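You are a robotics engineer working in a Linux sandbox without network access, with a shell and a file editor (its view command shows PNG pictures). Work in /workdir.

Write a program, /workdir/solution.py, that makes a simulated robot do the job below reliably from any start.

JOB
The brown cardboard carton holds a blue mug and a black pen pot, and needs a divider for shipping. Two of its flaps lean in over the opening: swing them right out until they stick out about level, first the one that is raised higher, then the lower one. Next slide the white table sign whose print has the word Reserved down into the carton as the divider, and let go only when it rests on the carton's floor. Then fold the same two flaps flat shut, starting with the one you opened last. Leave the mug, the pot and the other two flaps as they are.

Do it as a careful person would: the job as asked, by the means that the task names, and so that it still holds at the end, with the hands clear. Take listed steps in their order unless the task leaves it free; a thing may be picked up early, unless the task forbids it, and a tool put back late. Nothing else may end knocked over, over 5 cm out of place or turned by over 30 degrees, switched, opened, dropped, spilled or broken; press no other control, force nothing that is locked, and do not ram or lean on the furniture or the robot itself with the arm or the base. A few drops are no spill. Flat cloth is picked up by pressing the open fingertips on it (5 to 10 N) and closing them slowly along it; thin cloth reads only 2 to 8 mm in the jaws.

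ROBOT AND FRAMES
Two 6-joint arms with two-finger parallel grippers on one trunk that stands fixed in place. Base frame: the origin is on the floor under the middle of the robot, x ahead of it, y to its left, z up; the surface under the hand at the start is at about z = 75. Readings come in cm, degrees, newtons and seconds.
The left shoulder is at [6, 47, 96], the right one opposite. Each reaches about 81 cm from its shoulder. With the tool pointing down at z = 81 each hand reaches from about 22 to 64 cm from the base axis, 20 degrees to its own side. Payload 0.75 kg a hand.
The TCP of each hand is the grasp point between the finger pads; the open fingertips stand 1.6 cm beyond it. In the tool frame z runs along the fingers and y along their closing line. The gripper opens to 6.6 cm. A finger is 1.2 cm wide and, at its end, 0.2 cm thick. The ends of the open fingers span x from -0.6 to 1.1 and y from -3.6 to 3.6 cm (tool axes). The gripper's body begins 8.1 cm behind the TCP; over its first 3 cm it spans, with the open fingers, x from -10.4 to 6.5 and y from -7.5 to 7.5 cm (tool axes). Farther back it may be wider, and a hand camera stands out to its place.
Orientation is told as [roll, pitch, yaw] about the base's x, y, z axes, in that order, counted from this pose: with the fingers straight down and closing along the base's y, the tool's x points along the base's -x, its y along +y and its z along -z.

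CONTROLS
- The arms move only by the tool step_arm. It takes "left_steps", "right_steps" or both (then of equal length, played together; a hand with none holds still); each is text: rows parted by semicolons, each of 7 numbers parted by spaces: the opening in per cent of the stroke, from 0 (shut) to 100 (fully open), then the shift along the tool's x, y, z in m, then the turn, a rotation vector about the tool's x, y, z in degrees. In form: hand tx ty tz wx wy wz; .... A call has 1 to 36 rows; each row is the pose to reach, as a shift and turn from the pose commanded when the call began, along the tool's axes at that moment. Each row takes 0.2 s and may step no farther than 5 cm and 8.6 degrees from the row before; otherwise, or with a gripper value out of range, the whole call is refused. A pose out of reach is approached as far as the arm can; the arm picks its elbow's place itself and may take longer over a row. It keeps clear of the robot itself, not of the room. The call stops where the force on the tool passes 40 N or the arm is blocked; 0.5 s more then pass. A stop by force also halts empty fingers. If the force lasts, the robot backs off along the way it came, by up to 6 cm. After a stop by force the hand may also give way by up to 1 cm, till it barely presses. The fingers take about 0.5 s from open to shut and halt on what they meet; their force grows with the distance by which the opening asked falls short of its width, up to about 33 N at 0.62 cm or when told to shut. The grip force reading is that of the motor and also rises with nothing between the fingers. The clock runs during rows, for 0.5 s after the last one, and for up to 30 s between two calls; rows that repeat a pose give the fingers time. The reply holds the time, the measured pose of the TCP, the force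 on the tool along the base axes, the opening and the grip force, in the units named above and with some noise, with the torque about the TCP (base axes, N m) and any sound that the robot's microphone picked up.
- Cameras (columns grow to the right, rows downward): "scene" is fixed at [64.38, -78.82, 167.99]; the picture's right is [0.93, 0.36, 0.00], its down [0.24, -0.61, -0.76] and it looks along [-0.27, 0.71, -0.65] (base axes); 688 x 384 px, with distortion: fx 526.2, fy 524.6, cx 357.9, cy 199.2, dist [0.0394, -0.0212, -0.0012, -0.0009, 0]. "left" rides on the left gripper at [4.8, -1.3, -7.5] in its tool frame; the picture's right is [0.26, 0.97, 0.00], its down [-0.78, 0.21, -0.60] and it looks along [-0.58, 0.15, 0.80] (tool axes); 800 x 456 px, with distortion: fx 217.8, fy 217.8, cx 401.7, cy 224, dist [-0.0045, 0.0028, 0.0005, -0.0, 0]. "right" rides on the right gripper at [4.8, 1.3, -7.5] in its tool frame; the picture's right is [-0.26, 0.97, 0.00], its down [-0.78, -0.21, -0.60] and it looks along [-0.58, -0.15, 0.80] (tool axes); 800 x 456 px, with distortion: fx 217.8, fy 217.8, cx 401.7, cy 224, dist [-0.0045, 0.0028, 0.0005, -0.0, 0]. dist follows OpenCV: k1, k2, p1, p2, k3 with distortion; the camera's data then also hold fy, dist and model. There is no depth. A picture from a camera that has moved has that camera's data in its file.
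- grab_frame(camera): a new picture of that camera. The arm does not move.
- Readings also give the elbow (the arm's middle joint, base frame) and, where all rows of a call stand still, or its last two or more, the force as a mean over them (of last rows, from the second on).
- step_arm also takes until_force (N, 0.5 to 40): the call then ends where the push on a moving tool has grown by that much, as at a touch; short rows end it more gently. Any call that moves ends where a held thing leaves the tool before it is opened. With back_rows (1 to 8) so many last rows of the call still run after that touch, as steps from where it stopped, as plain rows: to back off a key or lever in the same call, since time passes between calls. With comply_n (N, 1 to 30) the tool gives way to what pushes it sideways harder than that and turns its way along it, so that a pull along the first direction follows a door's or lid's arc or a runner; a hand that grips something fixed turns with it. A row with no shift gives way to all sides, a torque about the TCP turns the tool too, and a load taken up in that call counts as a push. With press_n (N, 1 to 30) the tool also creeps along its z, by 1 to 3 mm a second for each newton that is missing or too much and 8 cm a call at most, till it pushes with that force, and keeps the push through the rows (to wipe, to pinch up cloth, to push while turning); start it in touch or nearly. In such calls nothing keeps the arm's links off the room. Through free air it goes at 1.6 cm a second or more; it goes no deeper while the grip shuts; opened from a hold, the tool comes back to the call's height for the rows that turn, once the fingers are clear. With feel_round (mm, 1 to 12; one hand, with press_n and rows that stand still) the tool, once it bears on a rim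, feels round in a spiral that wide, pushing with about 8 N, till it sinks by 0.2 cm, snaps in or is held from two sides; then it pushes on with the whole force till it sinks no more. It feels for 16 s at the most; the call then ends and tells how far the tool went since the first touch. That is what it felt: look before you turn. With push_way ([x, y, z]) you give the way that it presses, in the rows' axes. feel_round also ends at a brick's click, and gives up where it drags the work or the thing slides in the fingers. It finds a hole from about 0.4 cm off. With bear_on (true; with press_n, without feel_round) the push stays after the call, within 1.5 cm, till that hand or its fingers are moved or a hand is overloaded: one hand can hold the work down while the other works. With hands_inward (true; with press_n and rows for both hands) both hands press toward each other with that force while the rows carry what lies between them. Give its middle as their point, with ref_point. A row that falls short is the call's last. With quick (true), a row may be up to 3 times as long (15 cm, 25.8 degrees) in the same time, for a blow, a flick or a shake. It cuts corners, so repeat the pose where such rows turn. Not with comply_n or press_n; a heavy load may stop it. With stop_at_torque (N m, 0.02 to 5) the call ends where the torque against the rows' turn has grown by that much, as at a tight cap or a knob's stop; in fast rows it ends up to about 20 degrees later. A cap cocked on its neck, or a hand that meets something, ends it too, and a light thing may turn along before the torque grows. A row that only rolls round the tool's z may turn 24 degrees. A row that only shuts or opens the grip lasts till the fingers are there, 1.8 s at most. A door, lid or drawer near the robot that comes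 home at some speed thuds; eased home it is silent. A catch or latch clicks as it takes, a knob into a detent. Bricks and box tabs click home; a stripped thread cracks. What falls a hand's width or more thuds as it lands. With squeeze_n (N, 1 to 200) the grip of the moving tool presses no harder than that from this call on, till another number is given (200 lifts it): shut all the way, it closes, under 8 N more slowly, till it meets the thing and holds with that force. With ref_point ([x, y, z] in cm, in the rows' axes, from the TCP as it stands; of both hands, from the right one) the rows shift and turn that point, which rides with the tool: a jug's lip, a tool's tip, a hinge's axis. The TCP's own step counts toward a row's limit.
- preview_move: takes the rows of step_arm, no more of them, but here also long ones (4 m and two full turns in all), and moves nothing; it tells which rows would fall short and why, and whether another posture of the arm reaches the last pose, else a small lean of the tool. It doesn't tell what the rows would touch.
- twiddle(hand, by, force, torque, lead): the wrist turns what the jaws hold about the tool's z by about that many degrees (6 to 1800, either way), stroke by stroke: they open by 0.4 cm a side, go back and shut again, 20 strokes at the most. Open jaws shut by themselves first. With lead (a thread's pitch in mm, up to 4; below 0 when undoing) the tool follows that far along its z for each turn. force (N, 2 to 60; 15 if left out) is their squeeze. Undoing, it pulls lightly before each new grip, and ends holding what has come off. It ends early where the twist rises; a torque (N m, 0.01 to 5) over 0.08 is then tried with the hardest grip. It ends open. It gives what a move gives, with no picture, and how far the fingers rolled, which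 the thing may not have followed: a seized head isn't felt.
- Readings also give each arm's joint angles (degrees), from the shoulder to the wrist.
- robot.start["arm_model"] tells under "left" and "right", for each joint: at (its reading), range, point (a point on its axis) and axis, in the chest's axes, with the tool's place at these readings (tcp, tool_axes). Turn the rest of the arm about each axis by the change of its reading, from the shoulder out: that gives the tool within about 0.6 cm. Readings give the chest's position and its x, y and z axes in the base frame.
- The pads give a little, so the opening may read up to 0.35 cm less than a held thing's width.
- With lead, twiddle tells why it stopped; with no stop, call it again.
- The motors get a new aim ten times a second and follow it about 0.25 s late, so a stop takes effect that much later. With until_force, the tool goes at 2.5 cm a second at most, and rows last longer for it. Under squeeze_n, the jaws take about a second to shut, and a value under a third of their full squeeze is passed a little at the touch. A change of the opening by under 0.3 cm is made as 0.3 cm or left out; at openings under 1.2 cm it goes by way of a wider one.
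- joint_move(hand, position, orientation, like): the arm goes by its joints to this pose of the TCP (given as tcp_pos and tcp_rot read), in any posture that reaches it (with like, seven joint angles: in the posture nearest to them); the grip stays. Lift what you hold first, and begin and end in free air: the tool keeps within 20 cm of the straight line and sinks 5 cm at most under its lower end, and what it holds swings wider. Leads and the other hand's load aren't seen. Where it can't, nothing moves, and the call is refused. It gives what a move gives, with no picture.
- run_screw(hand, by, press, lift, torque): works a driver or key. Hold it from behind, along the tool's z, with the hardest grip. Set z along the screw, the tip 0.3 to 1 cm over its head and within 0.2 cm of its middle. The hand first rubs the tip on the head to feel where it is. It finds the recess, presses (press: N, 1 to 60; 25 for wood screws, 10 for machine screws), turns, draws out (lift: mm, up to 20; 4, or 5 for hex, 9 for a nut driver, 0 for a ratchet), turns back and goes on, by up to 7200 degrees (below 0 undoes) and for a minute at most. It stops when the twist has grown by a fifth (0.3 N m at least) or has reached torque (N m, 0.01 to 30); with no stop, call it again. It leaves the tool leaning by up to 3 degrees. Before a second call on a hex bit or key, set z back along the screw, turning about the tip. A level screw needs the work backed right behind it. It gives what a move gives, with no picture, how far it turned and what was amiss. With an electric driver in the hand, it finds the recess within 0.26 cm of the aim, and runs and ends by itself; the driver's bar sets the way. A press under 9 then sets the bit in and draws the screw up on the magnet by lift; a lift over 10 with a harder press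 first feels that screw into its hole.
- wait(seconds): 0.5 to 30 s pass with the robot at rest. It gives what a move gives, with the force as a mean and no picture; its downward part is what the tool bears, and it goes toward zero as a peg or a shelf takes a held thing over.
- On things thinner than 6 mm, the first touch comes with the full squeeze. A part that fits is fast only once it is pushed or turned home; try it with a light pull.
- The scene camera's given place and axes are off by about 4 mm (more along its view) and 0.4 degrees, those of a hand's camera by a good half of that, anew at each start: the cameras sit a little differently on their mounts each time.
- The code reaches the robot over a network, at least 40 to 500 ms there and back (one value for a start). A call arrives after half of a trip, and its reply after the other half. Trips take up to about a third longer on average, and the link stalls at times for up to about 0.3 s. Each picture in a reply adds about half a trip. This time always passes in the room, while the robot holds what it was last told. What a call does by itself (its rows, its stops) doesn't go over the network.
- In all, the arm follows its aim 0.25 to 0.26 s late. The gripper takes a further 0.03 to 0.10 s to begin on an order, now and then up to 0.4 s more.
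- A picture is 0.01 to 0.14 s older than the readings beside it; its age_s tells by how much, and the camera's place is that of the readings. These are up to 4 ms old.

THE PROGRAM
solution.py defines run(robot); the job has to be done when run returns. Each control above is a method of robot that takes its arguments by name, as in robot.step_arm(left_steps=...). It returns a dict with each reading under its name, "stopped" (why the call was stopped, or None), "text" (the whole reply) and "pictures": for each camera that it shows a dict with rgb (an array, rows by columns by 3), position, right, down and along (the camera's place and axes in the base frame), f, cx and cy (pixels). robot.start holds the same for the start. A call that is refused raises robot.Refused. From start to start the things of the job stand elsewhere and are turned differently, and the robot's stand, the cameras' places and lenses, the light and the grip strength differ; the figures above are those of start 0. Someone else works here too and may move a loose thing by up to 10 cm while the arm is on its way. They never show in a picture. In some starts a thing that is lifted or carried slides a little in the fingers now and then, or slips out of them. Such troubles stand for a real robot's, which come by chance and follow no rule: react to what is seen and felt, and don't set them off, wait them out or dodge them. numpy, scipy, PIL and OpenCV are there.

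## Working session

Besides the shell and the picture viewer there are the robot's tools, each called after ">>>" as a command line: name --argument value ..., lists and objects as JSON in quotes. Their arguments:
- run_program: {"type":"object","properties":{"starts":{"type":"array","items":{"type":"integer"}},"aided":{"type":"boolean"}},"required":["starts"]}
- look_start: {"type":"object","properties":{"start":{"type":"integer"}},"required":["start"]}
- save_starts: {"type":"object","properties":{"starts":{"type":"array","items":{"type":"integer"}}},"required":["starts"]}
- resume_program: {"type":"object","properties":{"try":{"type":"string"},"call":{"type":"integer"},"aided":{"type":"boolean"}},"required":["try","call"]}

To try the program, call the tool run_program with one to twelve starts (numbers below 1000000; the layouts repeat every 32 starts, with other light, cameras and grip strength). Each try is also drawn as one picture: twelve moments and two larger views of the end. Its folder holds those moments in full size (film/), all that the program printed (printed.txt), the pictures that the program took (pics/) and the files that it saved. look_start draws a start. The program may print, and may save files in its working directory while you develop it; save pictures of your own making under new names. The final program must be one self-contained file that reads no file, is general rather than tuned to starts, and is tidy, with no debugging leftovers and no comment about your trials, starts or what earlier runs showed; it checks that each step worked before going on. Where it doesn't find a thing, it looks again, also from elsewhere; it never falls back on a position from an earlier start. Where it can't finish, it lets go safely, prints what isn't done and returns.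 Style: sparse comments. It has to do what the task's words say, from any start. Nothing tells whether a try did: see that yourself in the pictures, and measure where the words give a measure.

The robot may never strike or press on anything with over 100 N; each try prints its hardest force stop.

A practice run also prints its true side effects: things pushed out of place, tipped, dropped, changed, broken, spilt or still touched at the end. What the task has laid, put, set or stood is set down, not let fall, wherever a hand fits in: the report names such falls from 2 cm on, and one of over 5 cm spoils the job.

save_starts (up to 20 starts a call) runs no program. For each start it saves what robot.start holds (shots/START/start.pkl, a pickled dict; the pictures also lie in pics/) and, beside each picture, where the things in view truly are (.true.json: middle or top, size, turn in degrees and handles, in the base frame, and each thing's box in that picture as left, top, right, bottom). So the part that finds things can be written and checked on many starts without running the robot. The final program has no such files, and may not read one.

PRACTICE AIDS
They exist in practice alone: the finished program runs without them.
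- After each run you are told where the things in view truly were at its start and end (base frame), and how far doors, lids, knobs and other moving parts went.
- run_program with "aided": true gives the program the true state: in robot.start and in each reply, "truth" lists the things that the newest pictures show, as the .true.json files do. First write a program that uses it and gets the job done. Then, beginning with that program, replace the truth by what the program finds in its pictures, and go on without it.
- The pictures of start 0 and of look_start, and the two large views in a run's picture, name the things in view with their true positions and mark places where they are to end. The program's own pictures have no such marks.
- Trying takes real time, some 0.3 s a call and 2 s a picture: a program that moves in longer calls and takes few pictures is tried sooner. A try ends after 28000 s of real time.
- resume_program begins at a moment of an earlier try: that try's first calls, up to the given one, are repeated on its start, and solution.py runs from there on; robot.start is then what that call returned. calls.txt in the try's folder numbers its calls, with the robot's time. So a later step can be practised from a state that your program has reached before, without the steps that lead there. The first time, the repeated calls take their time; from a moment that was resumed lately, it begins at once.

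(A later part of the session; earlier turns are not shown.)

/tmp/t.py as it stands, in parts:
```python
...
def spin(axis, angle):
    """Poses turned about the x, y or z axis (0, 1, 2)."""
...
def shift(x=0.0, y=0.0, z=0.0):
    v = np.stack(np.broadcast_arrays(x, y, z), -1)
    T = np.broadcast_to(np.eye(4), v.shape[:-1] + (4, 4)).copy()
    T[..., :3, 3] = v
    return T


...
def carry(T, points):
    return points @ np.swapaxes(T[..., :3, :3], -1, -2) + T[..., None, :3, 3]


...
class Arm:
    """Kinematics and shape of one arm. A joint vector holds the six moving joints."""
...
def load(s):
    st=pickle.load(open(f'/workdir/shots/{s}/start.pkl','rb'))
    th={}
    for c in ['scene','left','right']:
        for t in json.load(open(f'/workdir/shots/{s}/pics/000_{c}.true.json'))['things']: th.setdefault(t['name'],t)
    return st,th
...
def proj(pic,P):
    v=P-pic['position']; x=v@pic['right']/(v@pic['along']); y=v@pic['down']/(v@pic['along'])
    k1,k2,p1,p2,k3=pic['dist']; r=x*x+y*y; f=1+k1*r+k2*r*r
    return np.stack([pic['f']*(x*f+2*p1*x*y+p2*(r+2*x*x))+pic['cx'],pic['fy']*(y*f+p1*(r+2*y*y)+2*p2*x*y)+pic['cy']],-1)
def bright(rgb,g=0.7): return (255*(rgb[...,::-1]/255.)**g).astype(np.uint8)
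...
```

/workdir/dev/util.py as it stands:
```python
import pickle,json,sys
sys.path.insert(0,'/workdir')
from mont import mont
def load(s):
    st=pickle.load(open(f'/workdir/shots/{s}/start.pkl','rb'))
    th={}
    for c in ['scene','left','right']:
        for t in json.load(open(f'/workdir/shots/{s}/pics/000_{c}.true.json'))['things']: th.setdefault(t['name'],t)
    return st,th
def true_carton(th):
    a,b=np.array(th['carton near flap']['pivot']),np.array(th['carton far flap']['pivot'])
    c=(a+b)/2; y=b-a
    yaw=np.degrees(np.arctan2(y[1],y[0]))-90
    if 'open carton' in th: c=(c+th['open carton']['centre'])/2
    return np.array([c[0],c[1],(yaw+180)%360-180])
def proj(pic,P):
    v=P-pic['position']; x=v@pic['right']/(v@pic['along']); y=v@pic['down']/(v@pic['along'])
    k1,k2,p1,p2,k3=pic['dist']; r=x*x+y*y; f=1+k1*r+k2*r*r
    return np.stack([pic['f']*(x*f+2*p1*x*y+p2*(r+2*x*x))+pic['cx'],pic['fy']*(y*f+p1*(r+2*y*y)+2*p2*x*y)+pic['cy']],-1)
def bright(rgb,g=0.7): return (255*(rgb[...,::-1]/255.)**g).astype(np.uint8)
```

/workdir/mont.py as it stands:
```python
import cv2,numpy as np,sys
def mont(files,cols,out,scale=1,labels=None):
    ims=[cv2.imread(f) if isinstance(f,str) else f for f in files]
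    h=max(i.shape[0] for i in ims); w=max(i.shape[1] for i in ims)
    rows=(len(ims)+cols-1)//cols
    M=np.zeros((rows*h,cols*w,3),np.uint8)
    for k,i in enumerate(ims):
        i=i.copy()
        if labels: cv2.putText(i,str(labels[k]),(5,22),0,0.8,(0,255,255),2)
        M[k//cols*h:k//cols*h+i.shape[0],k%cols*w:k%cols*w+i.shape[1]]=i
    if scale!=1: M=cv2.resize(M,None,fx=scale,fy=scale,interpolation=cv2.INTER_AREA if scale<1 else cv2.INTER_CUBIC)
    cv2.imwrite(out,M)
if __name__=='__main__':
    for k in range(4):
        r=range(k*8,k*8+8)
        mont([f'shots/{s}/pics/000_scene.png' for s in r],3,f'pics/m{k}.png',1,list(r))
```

```bash
cd /workdir; cut -c1-190 runs/007_start1/printed.txt | head -62
```

```text
  transit left gap 17.4 17.4 22.4
  transit right gap 5.2 5.2 22.4
swing 0 -35.1 95.0 right 0 cost 0.0
  transit right gap 22.4 1.9 1.9
ready right t 16.8 err [ 0.3 -0.2 -0.4] 0.7 deg F [1.7 1.2 3.8] w 0.0 ([-35.1, -60.2, 3.0], [62.1, -24.8], [52.6, 21.8, 80.4], 14.0, 0)
  a=-13 right t 18.8 err [ 0.4 -0.2 -2.4] 2.8 deg F [24.8 13.5  2. ] w 0.0 ([-13.5, -60.2, 3.0], [62.1, -24.8], [52.6, 21.8, 80.4], 14.0, 0)
  a=14 right t 20.2 err [ 0.2 -0.2 -2.3] 3.1 deg F [23.2 16.6  3.3] w 0.0 ([19.6, -60.3, 3.0], [62.1, -24.8], [52.6, 21.8, 80.4], 14.0, 0)
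  a=41 right t 21.6 err [ 0.  -0.2 -1.2] 1.8 deg F [9.2 7.1 3.1] w 0.0 ([45.6, -60.3, 3.0], [62.1, -24.8], [52.6, 21.8, 80.4], 14.0, 0)
  a=68 right t 23.1 err [ 0.1 -0.1 -0.2] 0.5 deg F [2.5 0.7 5.3] w 0.0 ([68.6, -60.3, 3.0], [62.1, -24.8], [52.6, 21.8, 80.4], 14.0, 0)
  a=95 right t 24.5 err [ 0.  -0.1 -0.3] 0.4 deg F [3.4 1.7 5.6] w 0.0 ([97.4, -60.4, 3.0], [62.1, -24.8], [52.6, 21.8, 80.4], 14.0, 0)
off right t 25.3 err [-0.1 -0.4 -1.8] 1.9 deg F [ -7.4 -10.1  -5.1] w 0.0 ([97.6, -60.4, 3.0], [62.1, -24.8], [52.6, 21.8, 80.4], 14.0, 0)
  transit right gap 2.1 2.1 22.4
swing 1 -60.4 71.0 right 0 cost 0.1
  transit right gap 22.4 1.7 1.7
ready right t 37.2 err [-0.4 -0.1 -0.7] 1.6 deg F [-10.7 -13.2   3.2] w 0.0 ([97.6, -60.4, 3.0], [62.1, -24.8], [52.6, 21.8, 80.4], 14.0, 0)
  a=-38 right t 39.4 err [-0.4 -0.1 -2.9] 3.8 deg F [ 0.   2.4 -7.7] w 0.0 ([97.6, -47.1, 3.0], [62.1, -24.8], [52.6, 21.8, 80.4], 14.0, 0)
  a=-11 right t 40.8 err [-0.4 -0.  -3.1] 4.1 deg F [ 0.6  1.6 -7.2] w 0.0 ([97.6, -18.0, 3.0], [62.1, -24.8], [52.6, 21.8, 80.4], 14.0, 0)
  a=16 right t 42.2 err [-0.3 -0.  -2.4] 3.0 deg F [-4.5 -2.3 -5.1] w 0.0 ([97.7, 21.9, 3.0], [62.1, -24.8], [52.6, 21.8, 80.4], 14.0, 0)
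  a=44 right t 43.6 err [-0.3 -0.1 -0.8] 1.5 deg F [-18.1  -8.2  -1.7] w 0.0 ([97.7, 47.6, 3.0], [62.1, -24.8], [52.6, 21.8, 80.4], 14.0, 0)
  a=71 right t 45.1 err [-0.4  0.6 -0.1] 1.0 deg F [-18.4  -2.8   4.5] w 0.0 ([97.8, 72.0, 3.0], [62.3, -24.9], [108.0, -27.0, 80.4], 114.0, 0)
off right t 45.9 err [-0.1  0.1 -2.1] 1.8 deg F [ 0.3  0.6 -2.6] w 0.0 ([97.9, 71.2, 3.0], [62.3, -25.0], [52.6, 21.8, 80.4], 14.0, 0)
  transit right gap 2.1 2.1 22.4
sign 6.897310382003315 left [ -6.    0.    8.8   0.  140.    0. ] right [  4.    0.    7.6   0.  180.    0. ]
  transit left gap 22.4 3.0 3.0
pre left t 58.7 err [0.  0.1 0.1] 0.3 deg F [ 0.7 -1.2  6. ] w 6.61 ([97.9, 71.3, 3.0], [62.3, -25.0], [52.6, 21.8, 80.4], 14.0, 0)
at left t 60.7 err [-0.4  0.3 -0.4] 1.0 deg F [-9.3  7.9  4.4] w 6.61 ([97.9, 71.3, 3.0], [62.3, -25.0], [52.6, 21.8, 80.4], 14.0, 0)
shut left t 62.6 err [-0.2  0.2 -0.3] 0.8 deg F [-9.   8.6  4.4] w 0.36 ([97.9, 71.3, 3.0], [62.3, -25.0], [52.3, 23.0, 80.6], 19.0, 5)
out left t 63.5 err [-0.3  0.3 -1.2] 1.8 deg F [-2.8  4.4 -1.6] w 0.36 ([97.9, 71.3, 3.0], [62.3, -25.0], [52.2, 23.0, 80.5], 19.0, 4)
up left t 64.7 err [-0.6  0.5 -2.6] 3.3 deg F [  1.2   0.5 -11.4] w 0.36 ([97.9, 71.3, 3.0], [62.3, -25.0], [51.9, 23.2, 82.1], 19.0, 3)
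  transit left gap 3.7 3.7 5.0
offer left t 71.6 err [ 0.1  0.4 -0.7] 1.4 deg F [-9.8 12.6 -4.1] w 0.34 ([97.9, 71.3, 3.0], [62.3, -25.0], [22.3, -1.1, 99.3], -123.0, 7)
[  22.3    0.7   91.6    0.8   -0.2 -130.7]
  transit right gap 22.4 -1.2 -1.2
pre right t 83.8 err [-1.1 -0.2 -0.2] 1.5 deg F [-11.3 -17.3  -2.4] w 6.55 ([97.9, 71.3, 3.0], [62.3, -25.0], [23.2, -1.1, 98.7], -120.0, 5)
at right t 85.8 err [-0.9  0.1  0.2] 0.8 deg F [-5.   1.5  9.1] w 6.55 ([97.9, 71.3, 3.0], [62.3, -25.0], [24.5, 0.7, 94.3], -120.0, 34)
shut right t 87.6 err [-0.1 -0.1 -0.3] 0.5 deg F [-2.2 -8.7 -0.5] w 0.0 ([97.9, 71.3, 3.0], [62.3, -25.0], [23.4, 0.4, 94.5], -124.0, 34)
NOTE jaws None ['heard: thud, thud']
  transit left gap 3.2 3.2 22.4
taken right t 96.7 err [-0.1 -0.1 -0.3] 0.5 deg F [-2.2 -8.7 -0.5] w 0.0 ([97.9, 71.3, 3.0], [62.3, -25.0], [33.4, -7.8, 5.4], -136.0, 0)
place [0.4] [ 49.9 -17.7  75.4  -0.1  -0.3 149.9]
  transit right gap 4.8 2.9 2.9
over right t 103.2 err [-0.3 -0.2 -0.3] 0.5 deg F [0.  0.3 4.4] w 0.0 ([97.9, 71.3, 3.0], [62.3, -25.0], [33.4, -7.8, 5.4], -136.0, 0)
z=2.0 right t 104.5 err [-0.2 -0.1 -0.2] 0.4 deg F [2.6 2.1 5.2] w 0.0 ([97.9, 71.3, 3.0], [62.3, -25.0], [33.4, -7.8, 5.4], -136.0, 0)
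z=1.0 right t 105.4 err [-0.2 -0.1 -0.2] 0.4 deg F [2.2 1.6 6. ] w 0.0 ([97.9, 71.3, 3.0], [62.3, -25.0], [33.4, -7.8, 5.4], -136.0, 0)
z=0.5 right t 106.2 err [-0.1 -0.  -0.2] 0.5 deg F [1.  1.3 5.1] w 0.0 ([97.9, 71.3, 3.0], [62.3, -25.0], [33.4, -7.8, 5.4], -136.0, 0)
z=0.0 right t 107.1 err [-0.1 -0.  -0.3] 0.5 deg F [1.8 2.3 5.8] w 0.0 ([97.9, 71.3, 3.0], [62.3, -25.0], [33.4, -7.8, 5.4], -136.0, 0)
z=-0.5 right t 107.9 err [-0.2 -0.1 -0.3] 0.5 deg F [1.9 1.9 4.9] w 0.0 ([97.9, 71.3, 3.0], [62.3, -25.0], [33.4, -7.8, 5.4], -136.0, 0)
z=-1.0 right t 108.7 err [-0.1 -0.1 -0.2] 0.5 deg F [0.9 2.3 3.8] w 0.0 ([97.9, 71.3, 3.0], [62.3, -25.0], [33.4, -7.8, 5.4], -136.0, 0)
z=-1.5 right t 109.5 err [-0.2 -0.1 -0.2] 0.4 deg F [2.1 1.7 5.1] w 0.0 ([97.9, 71.3, 3.0], [62.3, -25.0], [33.4, -7.8, 5.4], -136.0, 0)
open right t 112.0 err [-0.2 -0.  -0.2] 0.4 deg F [ 1.8  3.1 -0.4] w 2.3 ([97.9, 71.3, 3.0], [62.3, -25.0], [33.4, -7.8, 5.4], -136.0, 0)
  transit right gap 0.4 0.4 22.4
left right t 120.5 err [ 0.3  0.  -0.3] 1.4 deg F [ 6.8 -2.4 10.1] w 2.3 ([97.9, 71.3, 3.0], [62.3, -25.0], [33.4, -7.8, 5.4], -136.0, 0)
swing 1 71.3 17.53333333333333 right 0 cost 3.1
  transit right gap 22.4 1.7 1.7
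ready right t 136.8 err [-0.2 -0.1 -1.3] 1.6 deg F [ 7.8 -2.1 -1. ] w 0.0 ([97.9, 71.3, 3.0], [62.3, -25.0], [33.4, -7.8, 5.4], -136.0, 0)
  a=62 right t 138.4 err [-0.4  0.1 -3.2] 3.5 deg F [ 0.   0.8 -7.8] w 0.0 ([97.9, 71.3, 3.0], [62.3, -25.0], [33.4, -7.8, 5.4], -136.0, 0)
  a=51 right t 139.6 err [-0.3  0.  -3.1] 3.5 deg F [-1.4  1.4 -7.3] w 0.0 ([97.9, 65.2, 3.0], [62.3, -25.0], [33.4, -7.8, 5.4], -136.0, 0)
  a=40 right t 140.6 err [-0.2 -0.2 -3.3] 3.8 deg F [-0.1  0.3 -9.3] w 0.0 ([97.9, 58.0, 3.0], [62.3, -25.0], [33.4, -7.8, 5.4], -136.0, 0)
  a=29 right t 141.6 err [-0.1 -0.3 -3.1] 3.7 deg F [ 0.  -0.1 -9.3] w 0.0 ([98.0, 43.1, 3.0], [62.3, -25.0], [33.4, -7.8, 5.4], -136.0, 0)
  a=18 right t 142.7 err [ 0.  -0.2 -3. ] 3.3 deg F [ 0.9 -1.3 -7.7] w 0.0 ([98.0, 28.4, 3.0], [62.3, -25.0], [33.4, -7.8, 5.4], -136.0, 0)
off right t 143.5 err [-0.2  0.1 -0.7] 1.0 deg F [-19.6   5.1   3.8] w 0.0 ([98.0, 27.3, 3.0], [62.3, -25.0], [33.4, -7.8, 5.4], -136.0, 0)
  transit right gap 2.1 2.1 22.4
```

View /workdir/runs/007_start1/film.png

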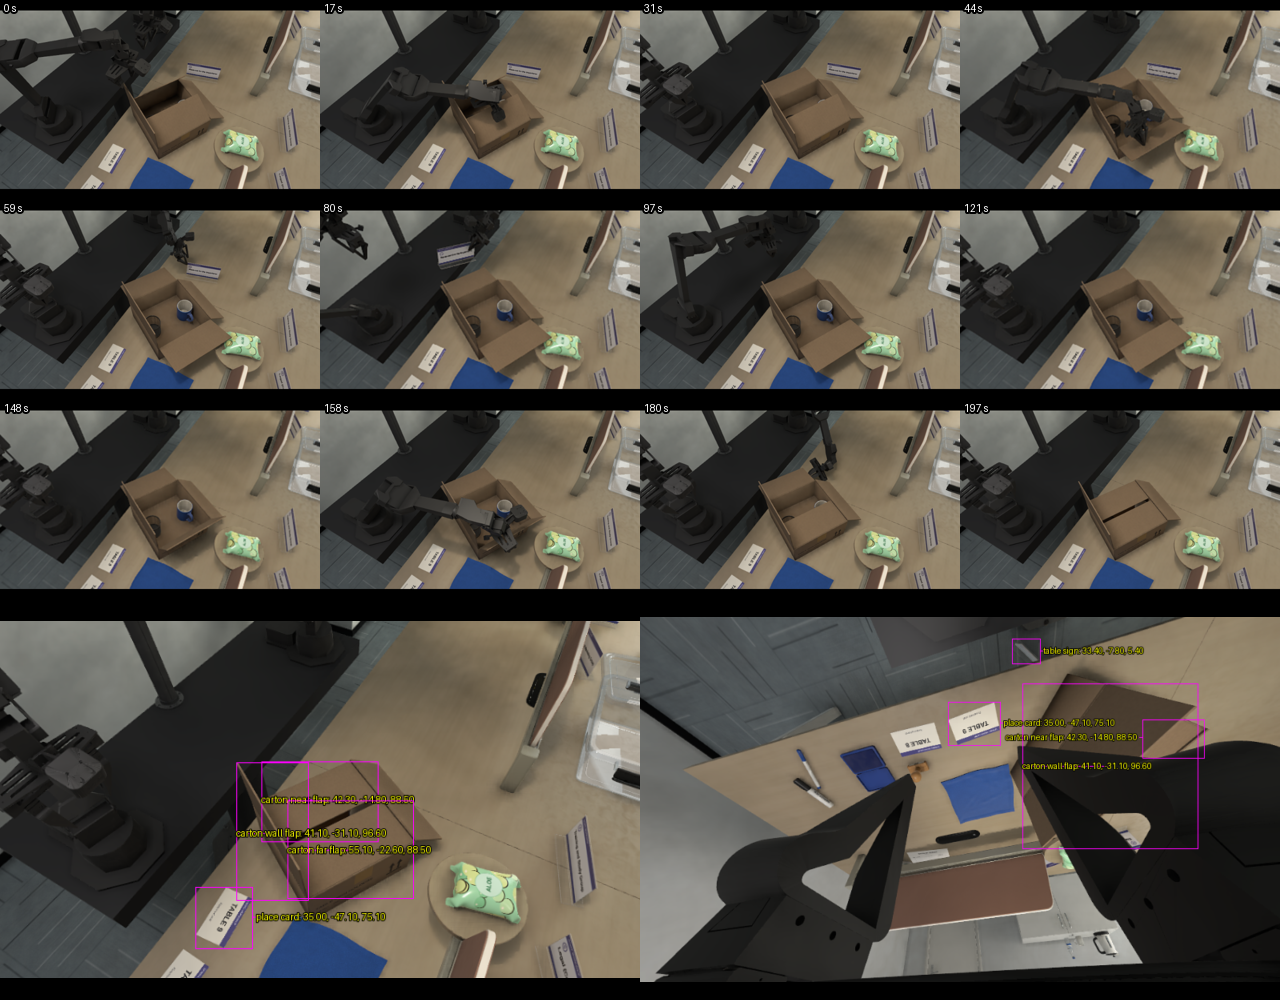

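```bash
cd /workdir; cat > dev/t7.py <<'E'
np.set_printoptions(linewidth=200,precision=1,suppress=True)
LOG,PICS=pickle.load(open('runs/007_start1/log.pkl','rb'))
st,th=load(1); arms={k:Arm(st,k) for k in('left','right')}
for l in LOG[:44]:
    r=np.vstack([l['before'],l['rows']])
    print(l['side'][0],'%-6s'%l['tag'],'cmd',r[-1],'dq',r[-1]-r[max(0,len(r)-4)],'err',l['q']-r[-1])
def read_pose(r, side):
    T = shift(*r[side + '_tcp_pos']); T[:3, :3] = Rotation.from_euler('xyz', r[side + '_tcp_rot'], degrees=True).as_matrix(); return T @ spin(1,180)
ims=[];lab=[]
for p in PICS:
    if p['tag'] in('pregrasp','grasp','up','pretake'):
        pic=p['r']['pictures'][p['cam']]; im=bright(pic['rgb']).copy()
        for k in arms:
            T=read_pose(p['r'],k); w=p['r'][k+'_width']/2
            for u in proj(pic,carry(T,np.array([[.2,w,1.6],[.2,-w,1.6],[0,7.5,-7],[0,-7.5,-7]]))): cv2.circle(im,tuple(np.round(u).astype(int)),2,(0,0,255),-1)
        ims.append(im); lab.append(p['tag']+p['cam'])
mont(ims,2,'pics/o.png',1,lab)
E
cat dev/p1_math.py dev/p2_world.py dev/p3_plan.py dev/util.py dev/t7.py > /tmp/t.py; python3 /tmp/t.py
```

```text
l        cmd [-10. -35. 100.   0. 110. -10.] dq [-21.3 -11.9   6.7  -5.2  -5.3 -16.5] err [-3.1  0.7  0.1  2.   0.1 -2.7]
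r        cmd [39.   1.2 79.6 -0.1 99.8 38.9] dq [-0.   0.5 -6.4 -0.1  5.9 -0. ] err [ 0.  -0.5  0.5 -0.1 -0.2  0. ]
r        cmd [-10. -35. 100.   0. 110. -10.] dq [-19.8 -11.5   3.8  -2.7  -0.5 -16.9] err [-0.7  0.5 -0.1  1.1  0.2 -0.5]
r        cmd [ 25.   43.7  48.7  34.8 106.3  60.1] dq [3.4 6.8 3.4 8.7 5.3 5.5] err [-0.1  0.4 -0.3 -0.5 -0.3  0. ]
r stroke cmd [ 32.   37.9  52.4  35.6 103.9  61.7] dq [ 4.7 -2.2  0.5  0.3 -1.3  0.3] err [-0.2  3.  -0.4 -0.3  0.2 -0. ]
r stroke cmd [ 38.4  37.4  53.   34.7 101.3  60.9] dq [ 4.8 -0.2  0.6 -0.9 -2.1 -0.7] err [-0.3  2.7 -0.   0.2  0.3  0.1]
r stroke cmd [44.2 38.6 54.5 32.5 97.6 59.9] dq [ 4.3  1.   1.2 -1.8 -2.9 -0.7] err [-0.1  1.4 -0.1  0.   0.5  0.3]
r stroke cmd [48.6 41.2 56.  29.2 93.6 59.5] dq [ 3.1  2.1  1.1 -2.5 -3.  -0.3] err [-0.2  0.5 -0.4  0.1  0.5  0.1]
r stroke cmd [51.1 45.3 56.5 25.  90.6 60.3] dq [ 1.7  3.2  0.2 -3.3 -2.1  0.7] err [-0.2  0.4 -0.3  0.   0.4 -0.4]
r off    cmd [51.3 44.2 54.3 25.1 93.5 61.8] dq [ 0.2 -1.1 -2.2  0.1  2.9  1.6] err [-0.2  1.6  0.7 -0.1 -0.2 -0.5]
r        cmd [-10. -35. 100.   0. 110. -10.] dq [-18.6 -12.8   5.7  -7.2  -7.2 -18.8] err [ 0.4  1.  -0.3  0.2  0.6  0.1]
r        cmd [ 52.5  42.7  75.1 -70.6  74.2  27.4] dq [ -4.3  13.   -5.2 -11.1  -2.5   3.4] err [ 0.2  0.2  0.5  0.9  0.2 -0.7]
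r stroke cmd [ 46.5  35.6  74.1 -65.1  72.6  25.8] dq [-3.6 -3.6 -0.3  3.8 -1.1  0.9] err [ 0.3  2.9  0.5  0.1  0.3 -0.3]
r stroke cmd [ 39.3  33.2  70.6 -57.7  70.3  27.5] dq [-5.6 -1.5 -2.8  5.9 -1.8  1.5] err [ 0.3  2.7  0.9 -0.   0.2 -0.4]
r stroke cmd [ 32.   34.   66.  -49.2  67.2  29.6] dq [-5.6  0.8 -3.6  6.5 -2.4  1.6] err [ 0.2  1.9  0.9 -0.2  0.2 -0.1]
r stroke cmd [ 25.   36.5  62.1 -39.8  62.7  31.7] dq [-5.2  2.  -2.7  7.2 -3.6  1.6] err [ 0.1  0.3  0.8 -0.   0.2 -0.4]
r stroke cmd [ 18.8  39.5  61.3 -29.2  55.7  33.2] dq [-4.5  2.2 -0.2  8.  -5.5  1. ] err [ 0.8 -0.2  0.5  0.   0.5 -0.2]
r off    cmd [ 19.4  37.5  60.8 -28.7  58.2  32.4] dq [ 0.6 -2.  -0.5  0.5  2.5 -0.8] err [ 0.2  1.9  0.4 -0.1 -0.4  0. ]
r        cmd [-10. -35. 100.   0. 110. -10.] dq [-12.6 -13.1   8.3   3.3   5.5  -8.4] err [ 0.5  1.2 -0.3 -0.3 -0.2  0.3]
l        cmd [ 51.3  19.7 108.4 -53.2  46.8 101.5] dq [ 0.7  9.2  2.  -0.4 -8.3  4.6] err [-0.  -0.  -0.2  0.3  0.4 -0.4]
l        cmd [ 46.4  27.9 105.5 -58.8  40.8 104.8] dq [-2.9  5.  -2.  -3.4 -3.4  2. ] err [ 0.1 -0.   0.8  0.4 -0.  -0.4]
l jaws   cmd [ 46.4  27.9 105.5 -58.8  40.8 104.8] dq [0. 0. 0. 0. 0. 0.] err [ 0.1  0.2  0.4  0.1 -0.  -0.4]
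l        cmd [ 46.4  26.9 105.4 -57.7  41.4 103.3] dq [ 0.  -1.  -0.2  1.2  0.6 -1.5] err [ 0.1  1.2  0.3 -0.1 -0.1 -0.5]
l        cmd [ 46.4  23.3 104.3 -53.5  44.1  97.7] dq [ 0.  -3.6 -1.   4.1  2.6 -5.6] err [ 0.1  2.8  0.5  0.4 -0.2 -0.2]
l        cmd [ 48.5  15.5  89.   41.   73.6 -93.7] dq [  1.    6.   -1.8   6.7   4.8 -23.2] err [-0.1  0.   1.  -0.9 -0.3  0.4]
r        cmd [  99.2  -37.4   99.9   -0.2  120.  -166.6] dq [  7.1   6.   -2.6   4.8   0.  -11.8] err [-0.1 -0.7  0.9 -0.2  0.   0.3]
r        cmd [  73.1   21.6   61.6   -0.2   95.2 -156.6] dq [-5.6  8.  -6.6 -4.2 -8.1  4.6] err [ 0.9 -0.   0.5  0.7  0.7  0.1]
r        cmd [  73.1   22.    74.4   -0.2   82.  -156.6] dq [-0.   0.7  7.  -0.  -7.7  0. ] err [ 0.9 -0.  -0.3  0.6  0.6  0.4]
r jaws   cmd [  73.1   22.    74.4   -0.2   82.  -156.6] dq [0. 0. 0. 0. 0. 0.] err [ 0.   0.3  0.2 -0.   0.   0.2]
l jaws   cmd [ 48.5  15.5  89.   41.   73.6 -93.7] dq [0. 0. 0. 0. 0. 0.] err [-0.1  0.7  0.5 -0.4 -0.1 -0. ]
l        cmd [ 43.4  13.1  83.5  39.8  82.9 -92.3] dq [-5.1 -2.4 -5.6 -1.2  9.3  1.3] err [ 0.3  2.2  1.  -0.3 -0.5 -0.2]
l        cmd [-10. -35. 100.   0. 110. -10.] dq [-7.1 -2.7  0.9 -6.3 -2.5 10.8] err [ 0.4  1.1  0.   0.   0.5 -0.3]
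r        cmd [  37.6   37.5   73.     0.5   69.7 -112.3] dq [-1.   6.9 -0.4  1.8 -3.3  0.4] err [ 0.2 -0.1  0.8 -0.2 -0.3 -0. ]
r down   cmd [  37.6   38.3   73.6    0.5   68.2 -112.3] dq [ 0.   0.8  0.6  0.  -1.4 -0. ] err [ 0.2  0.1  0.3 -0.2 -0.1 -0. ]
r down   cmd [  37.6   39.1   74.2    0.5   66.9 -112.3] dq [-0.   0.8  0.6  0.  -1.4 -0. ] err [ 0.2  0.1  0.3 -0.2 -0.1 -0. ]
r down   cmd [  37.6   39.5   74.5    0.5   66.2 -112.3] dq [ 0.   0.4  0.3  0.  -0.7 -0. ] err [ 0.2  0.2  0.  -0.2  0.   0. ]
r down   cmd [  37.6   39.9   74.7    0.5   65.5 -112.3] dq [-0.   0.4  0.2  0.  -0.7 -0. ] err [ 0.2  0.3  0.1 -0.2 -0.   0. ]
r down   cmd [  37.6   40.4   74.9    0.5   64.8 -112.3] dq [-0.   0.4  0.2  0.  -0.7 -0. ] err [ 0.2  0.2  0.3 -0.2 -0.   0. ]
r down   cmd [  37.6   40.8   75.1    0.5   64.2 -112.3] dq [ 0.   0.5  0.2  0.  -0.7 -0. ] err [ 0.2  0.3  0.1 -0.2  0.   0. ]
r down   cmd [  37.6   41.3   75.3    0.5   63.5 -112.3] dq [ 0.   0.5  0.2  0.  -0.6 -0. ] err [ 0.2  0.1  0.2 -0.2 -0.   0. ]
r jaws   cmd [  37.6   41.3   75.3    0.5   63.5 -112.3] dq [0. 0. 0. 0. 0. 0.] err [ 0.2  0.1  0.3  0.1 -0.  -0.1]
r        cmd [  37.6   37.2   72.6    0.5   70.4 -112.3] dq [-0.  -4.1 -2.7 -0.   6.9  0. ] err [ 0.1  2.7  0.8  0.1 -0.5 -0.1]
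r        cmd [-10. -35. 100.   0. 110. -10.] dq [-2.8 -9.5  5.7 -1.6 -7.7 11.2] err [-0.1  1.1 -0.1  0.3  0.5 -0.1]
r        cmd [-13.4  56.4  77.3 105.6  80.7 -65.6] dq [ 7.9  4.6 -0.9 13.4  4.6 -1.4] err [-0.2  0.9  0.2 -0.5 -0.5  0.1]Traceback (most recent call last):
  File "/tmp/t.py", line 489, in <module>
    T=read_pose(p['r'],k); w=p['r'][k+'_width']/2
  File "/tmp/t.py", line 483, in read_pose
    T = shift(*r[side + '_tcp_pos']); T[:3, :3] = Rotation.from_euler('xyz', r[side + '_tcp_rot'], degrees=True).as_matrix(); return T @ spin(1,180)
               ~^^^^^^^^^^^^^^^^^^^
KeyError: 'left_tcp_pos'
```

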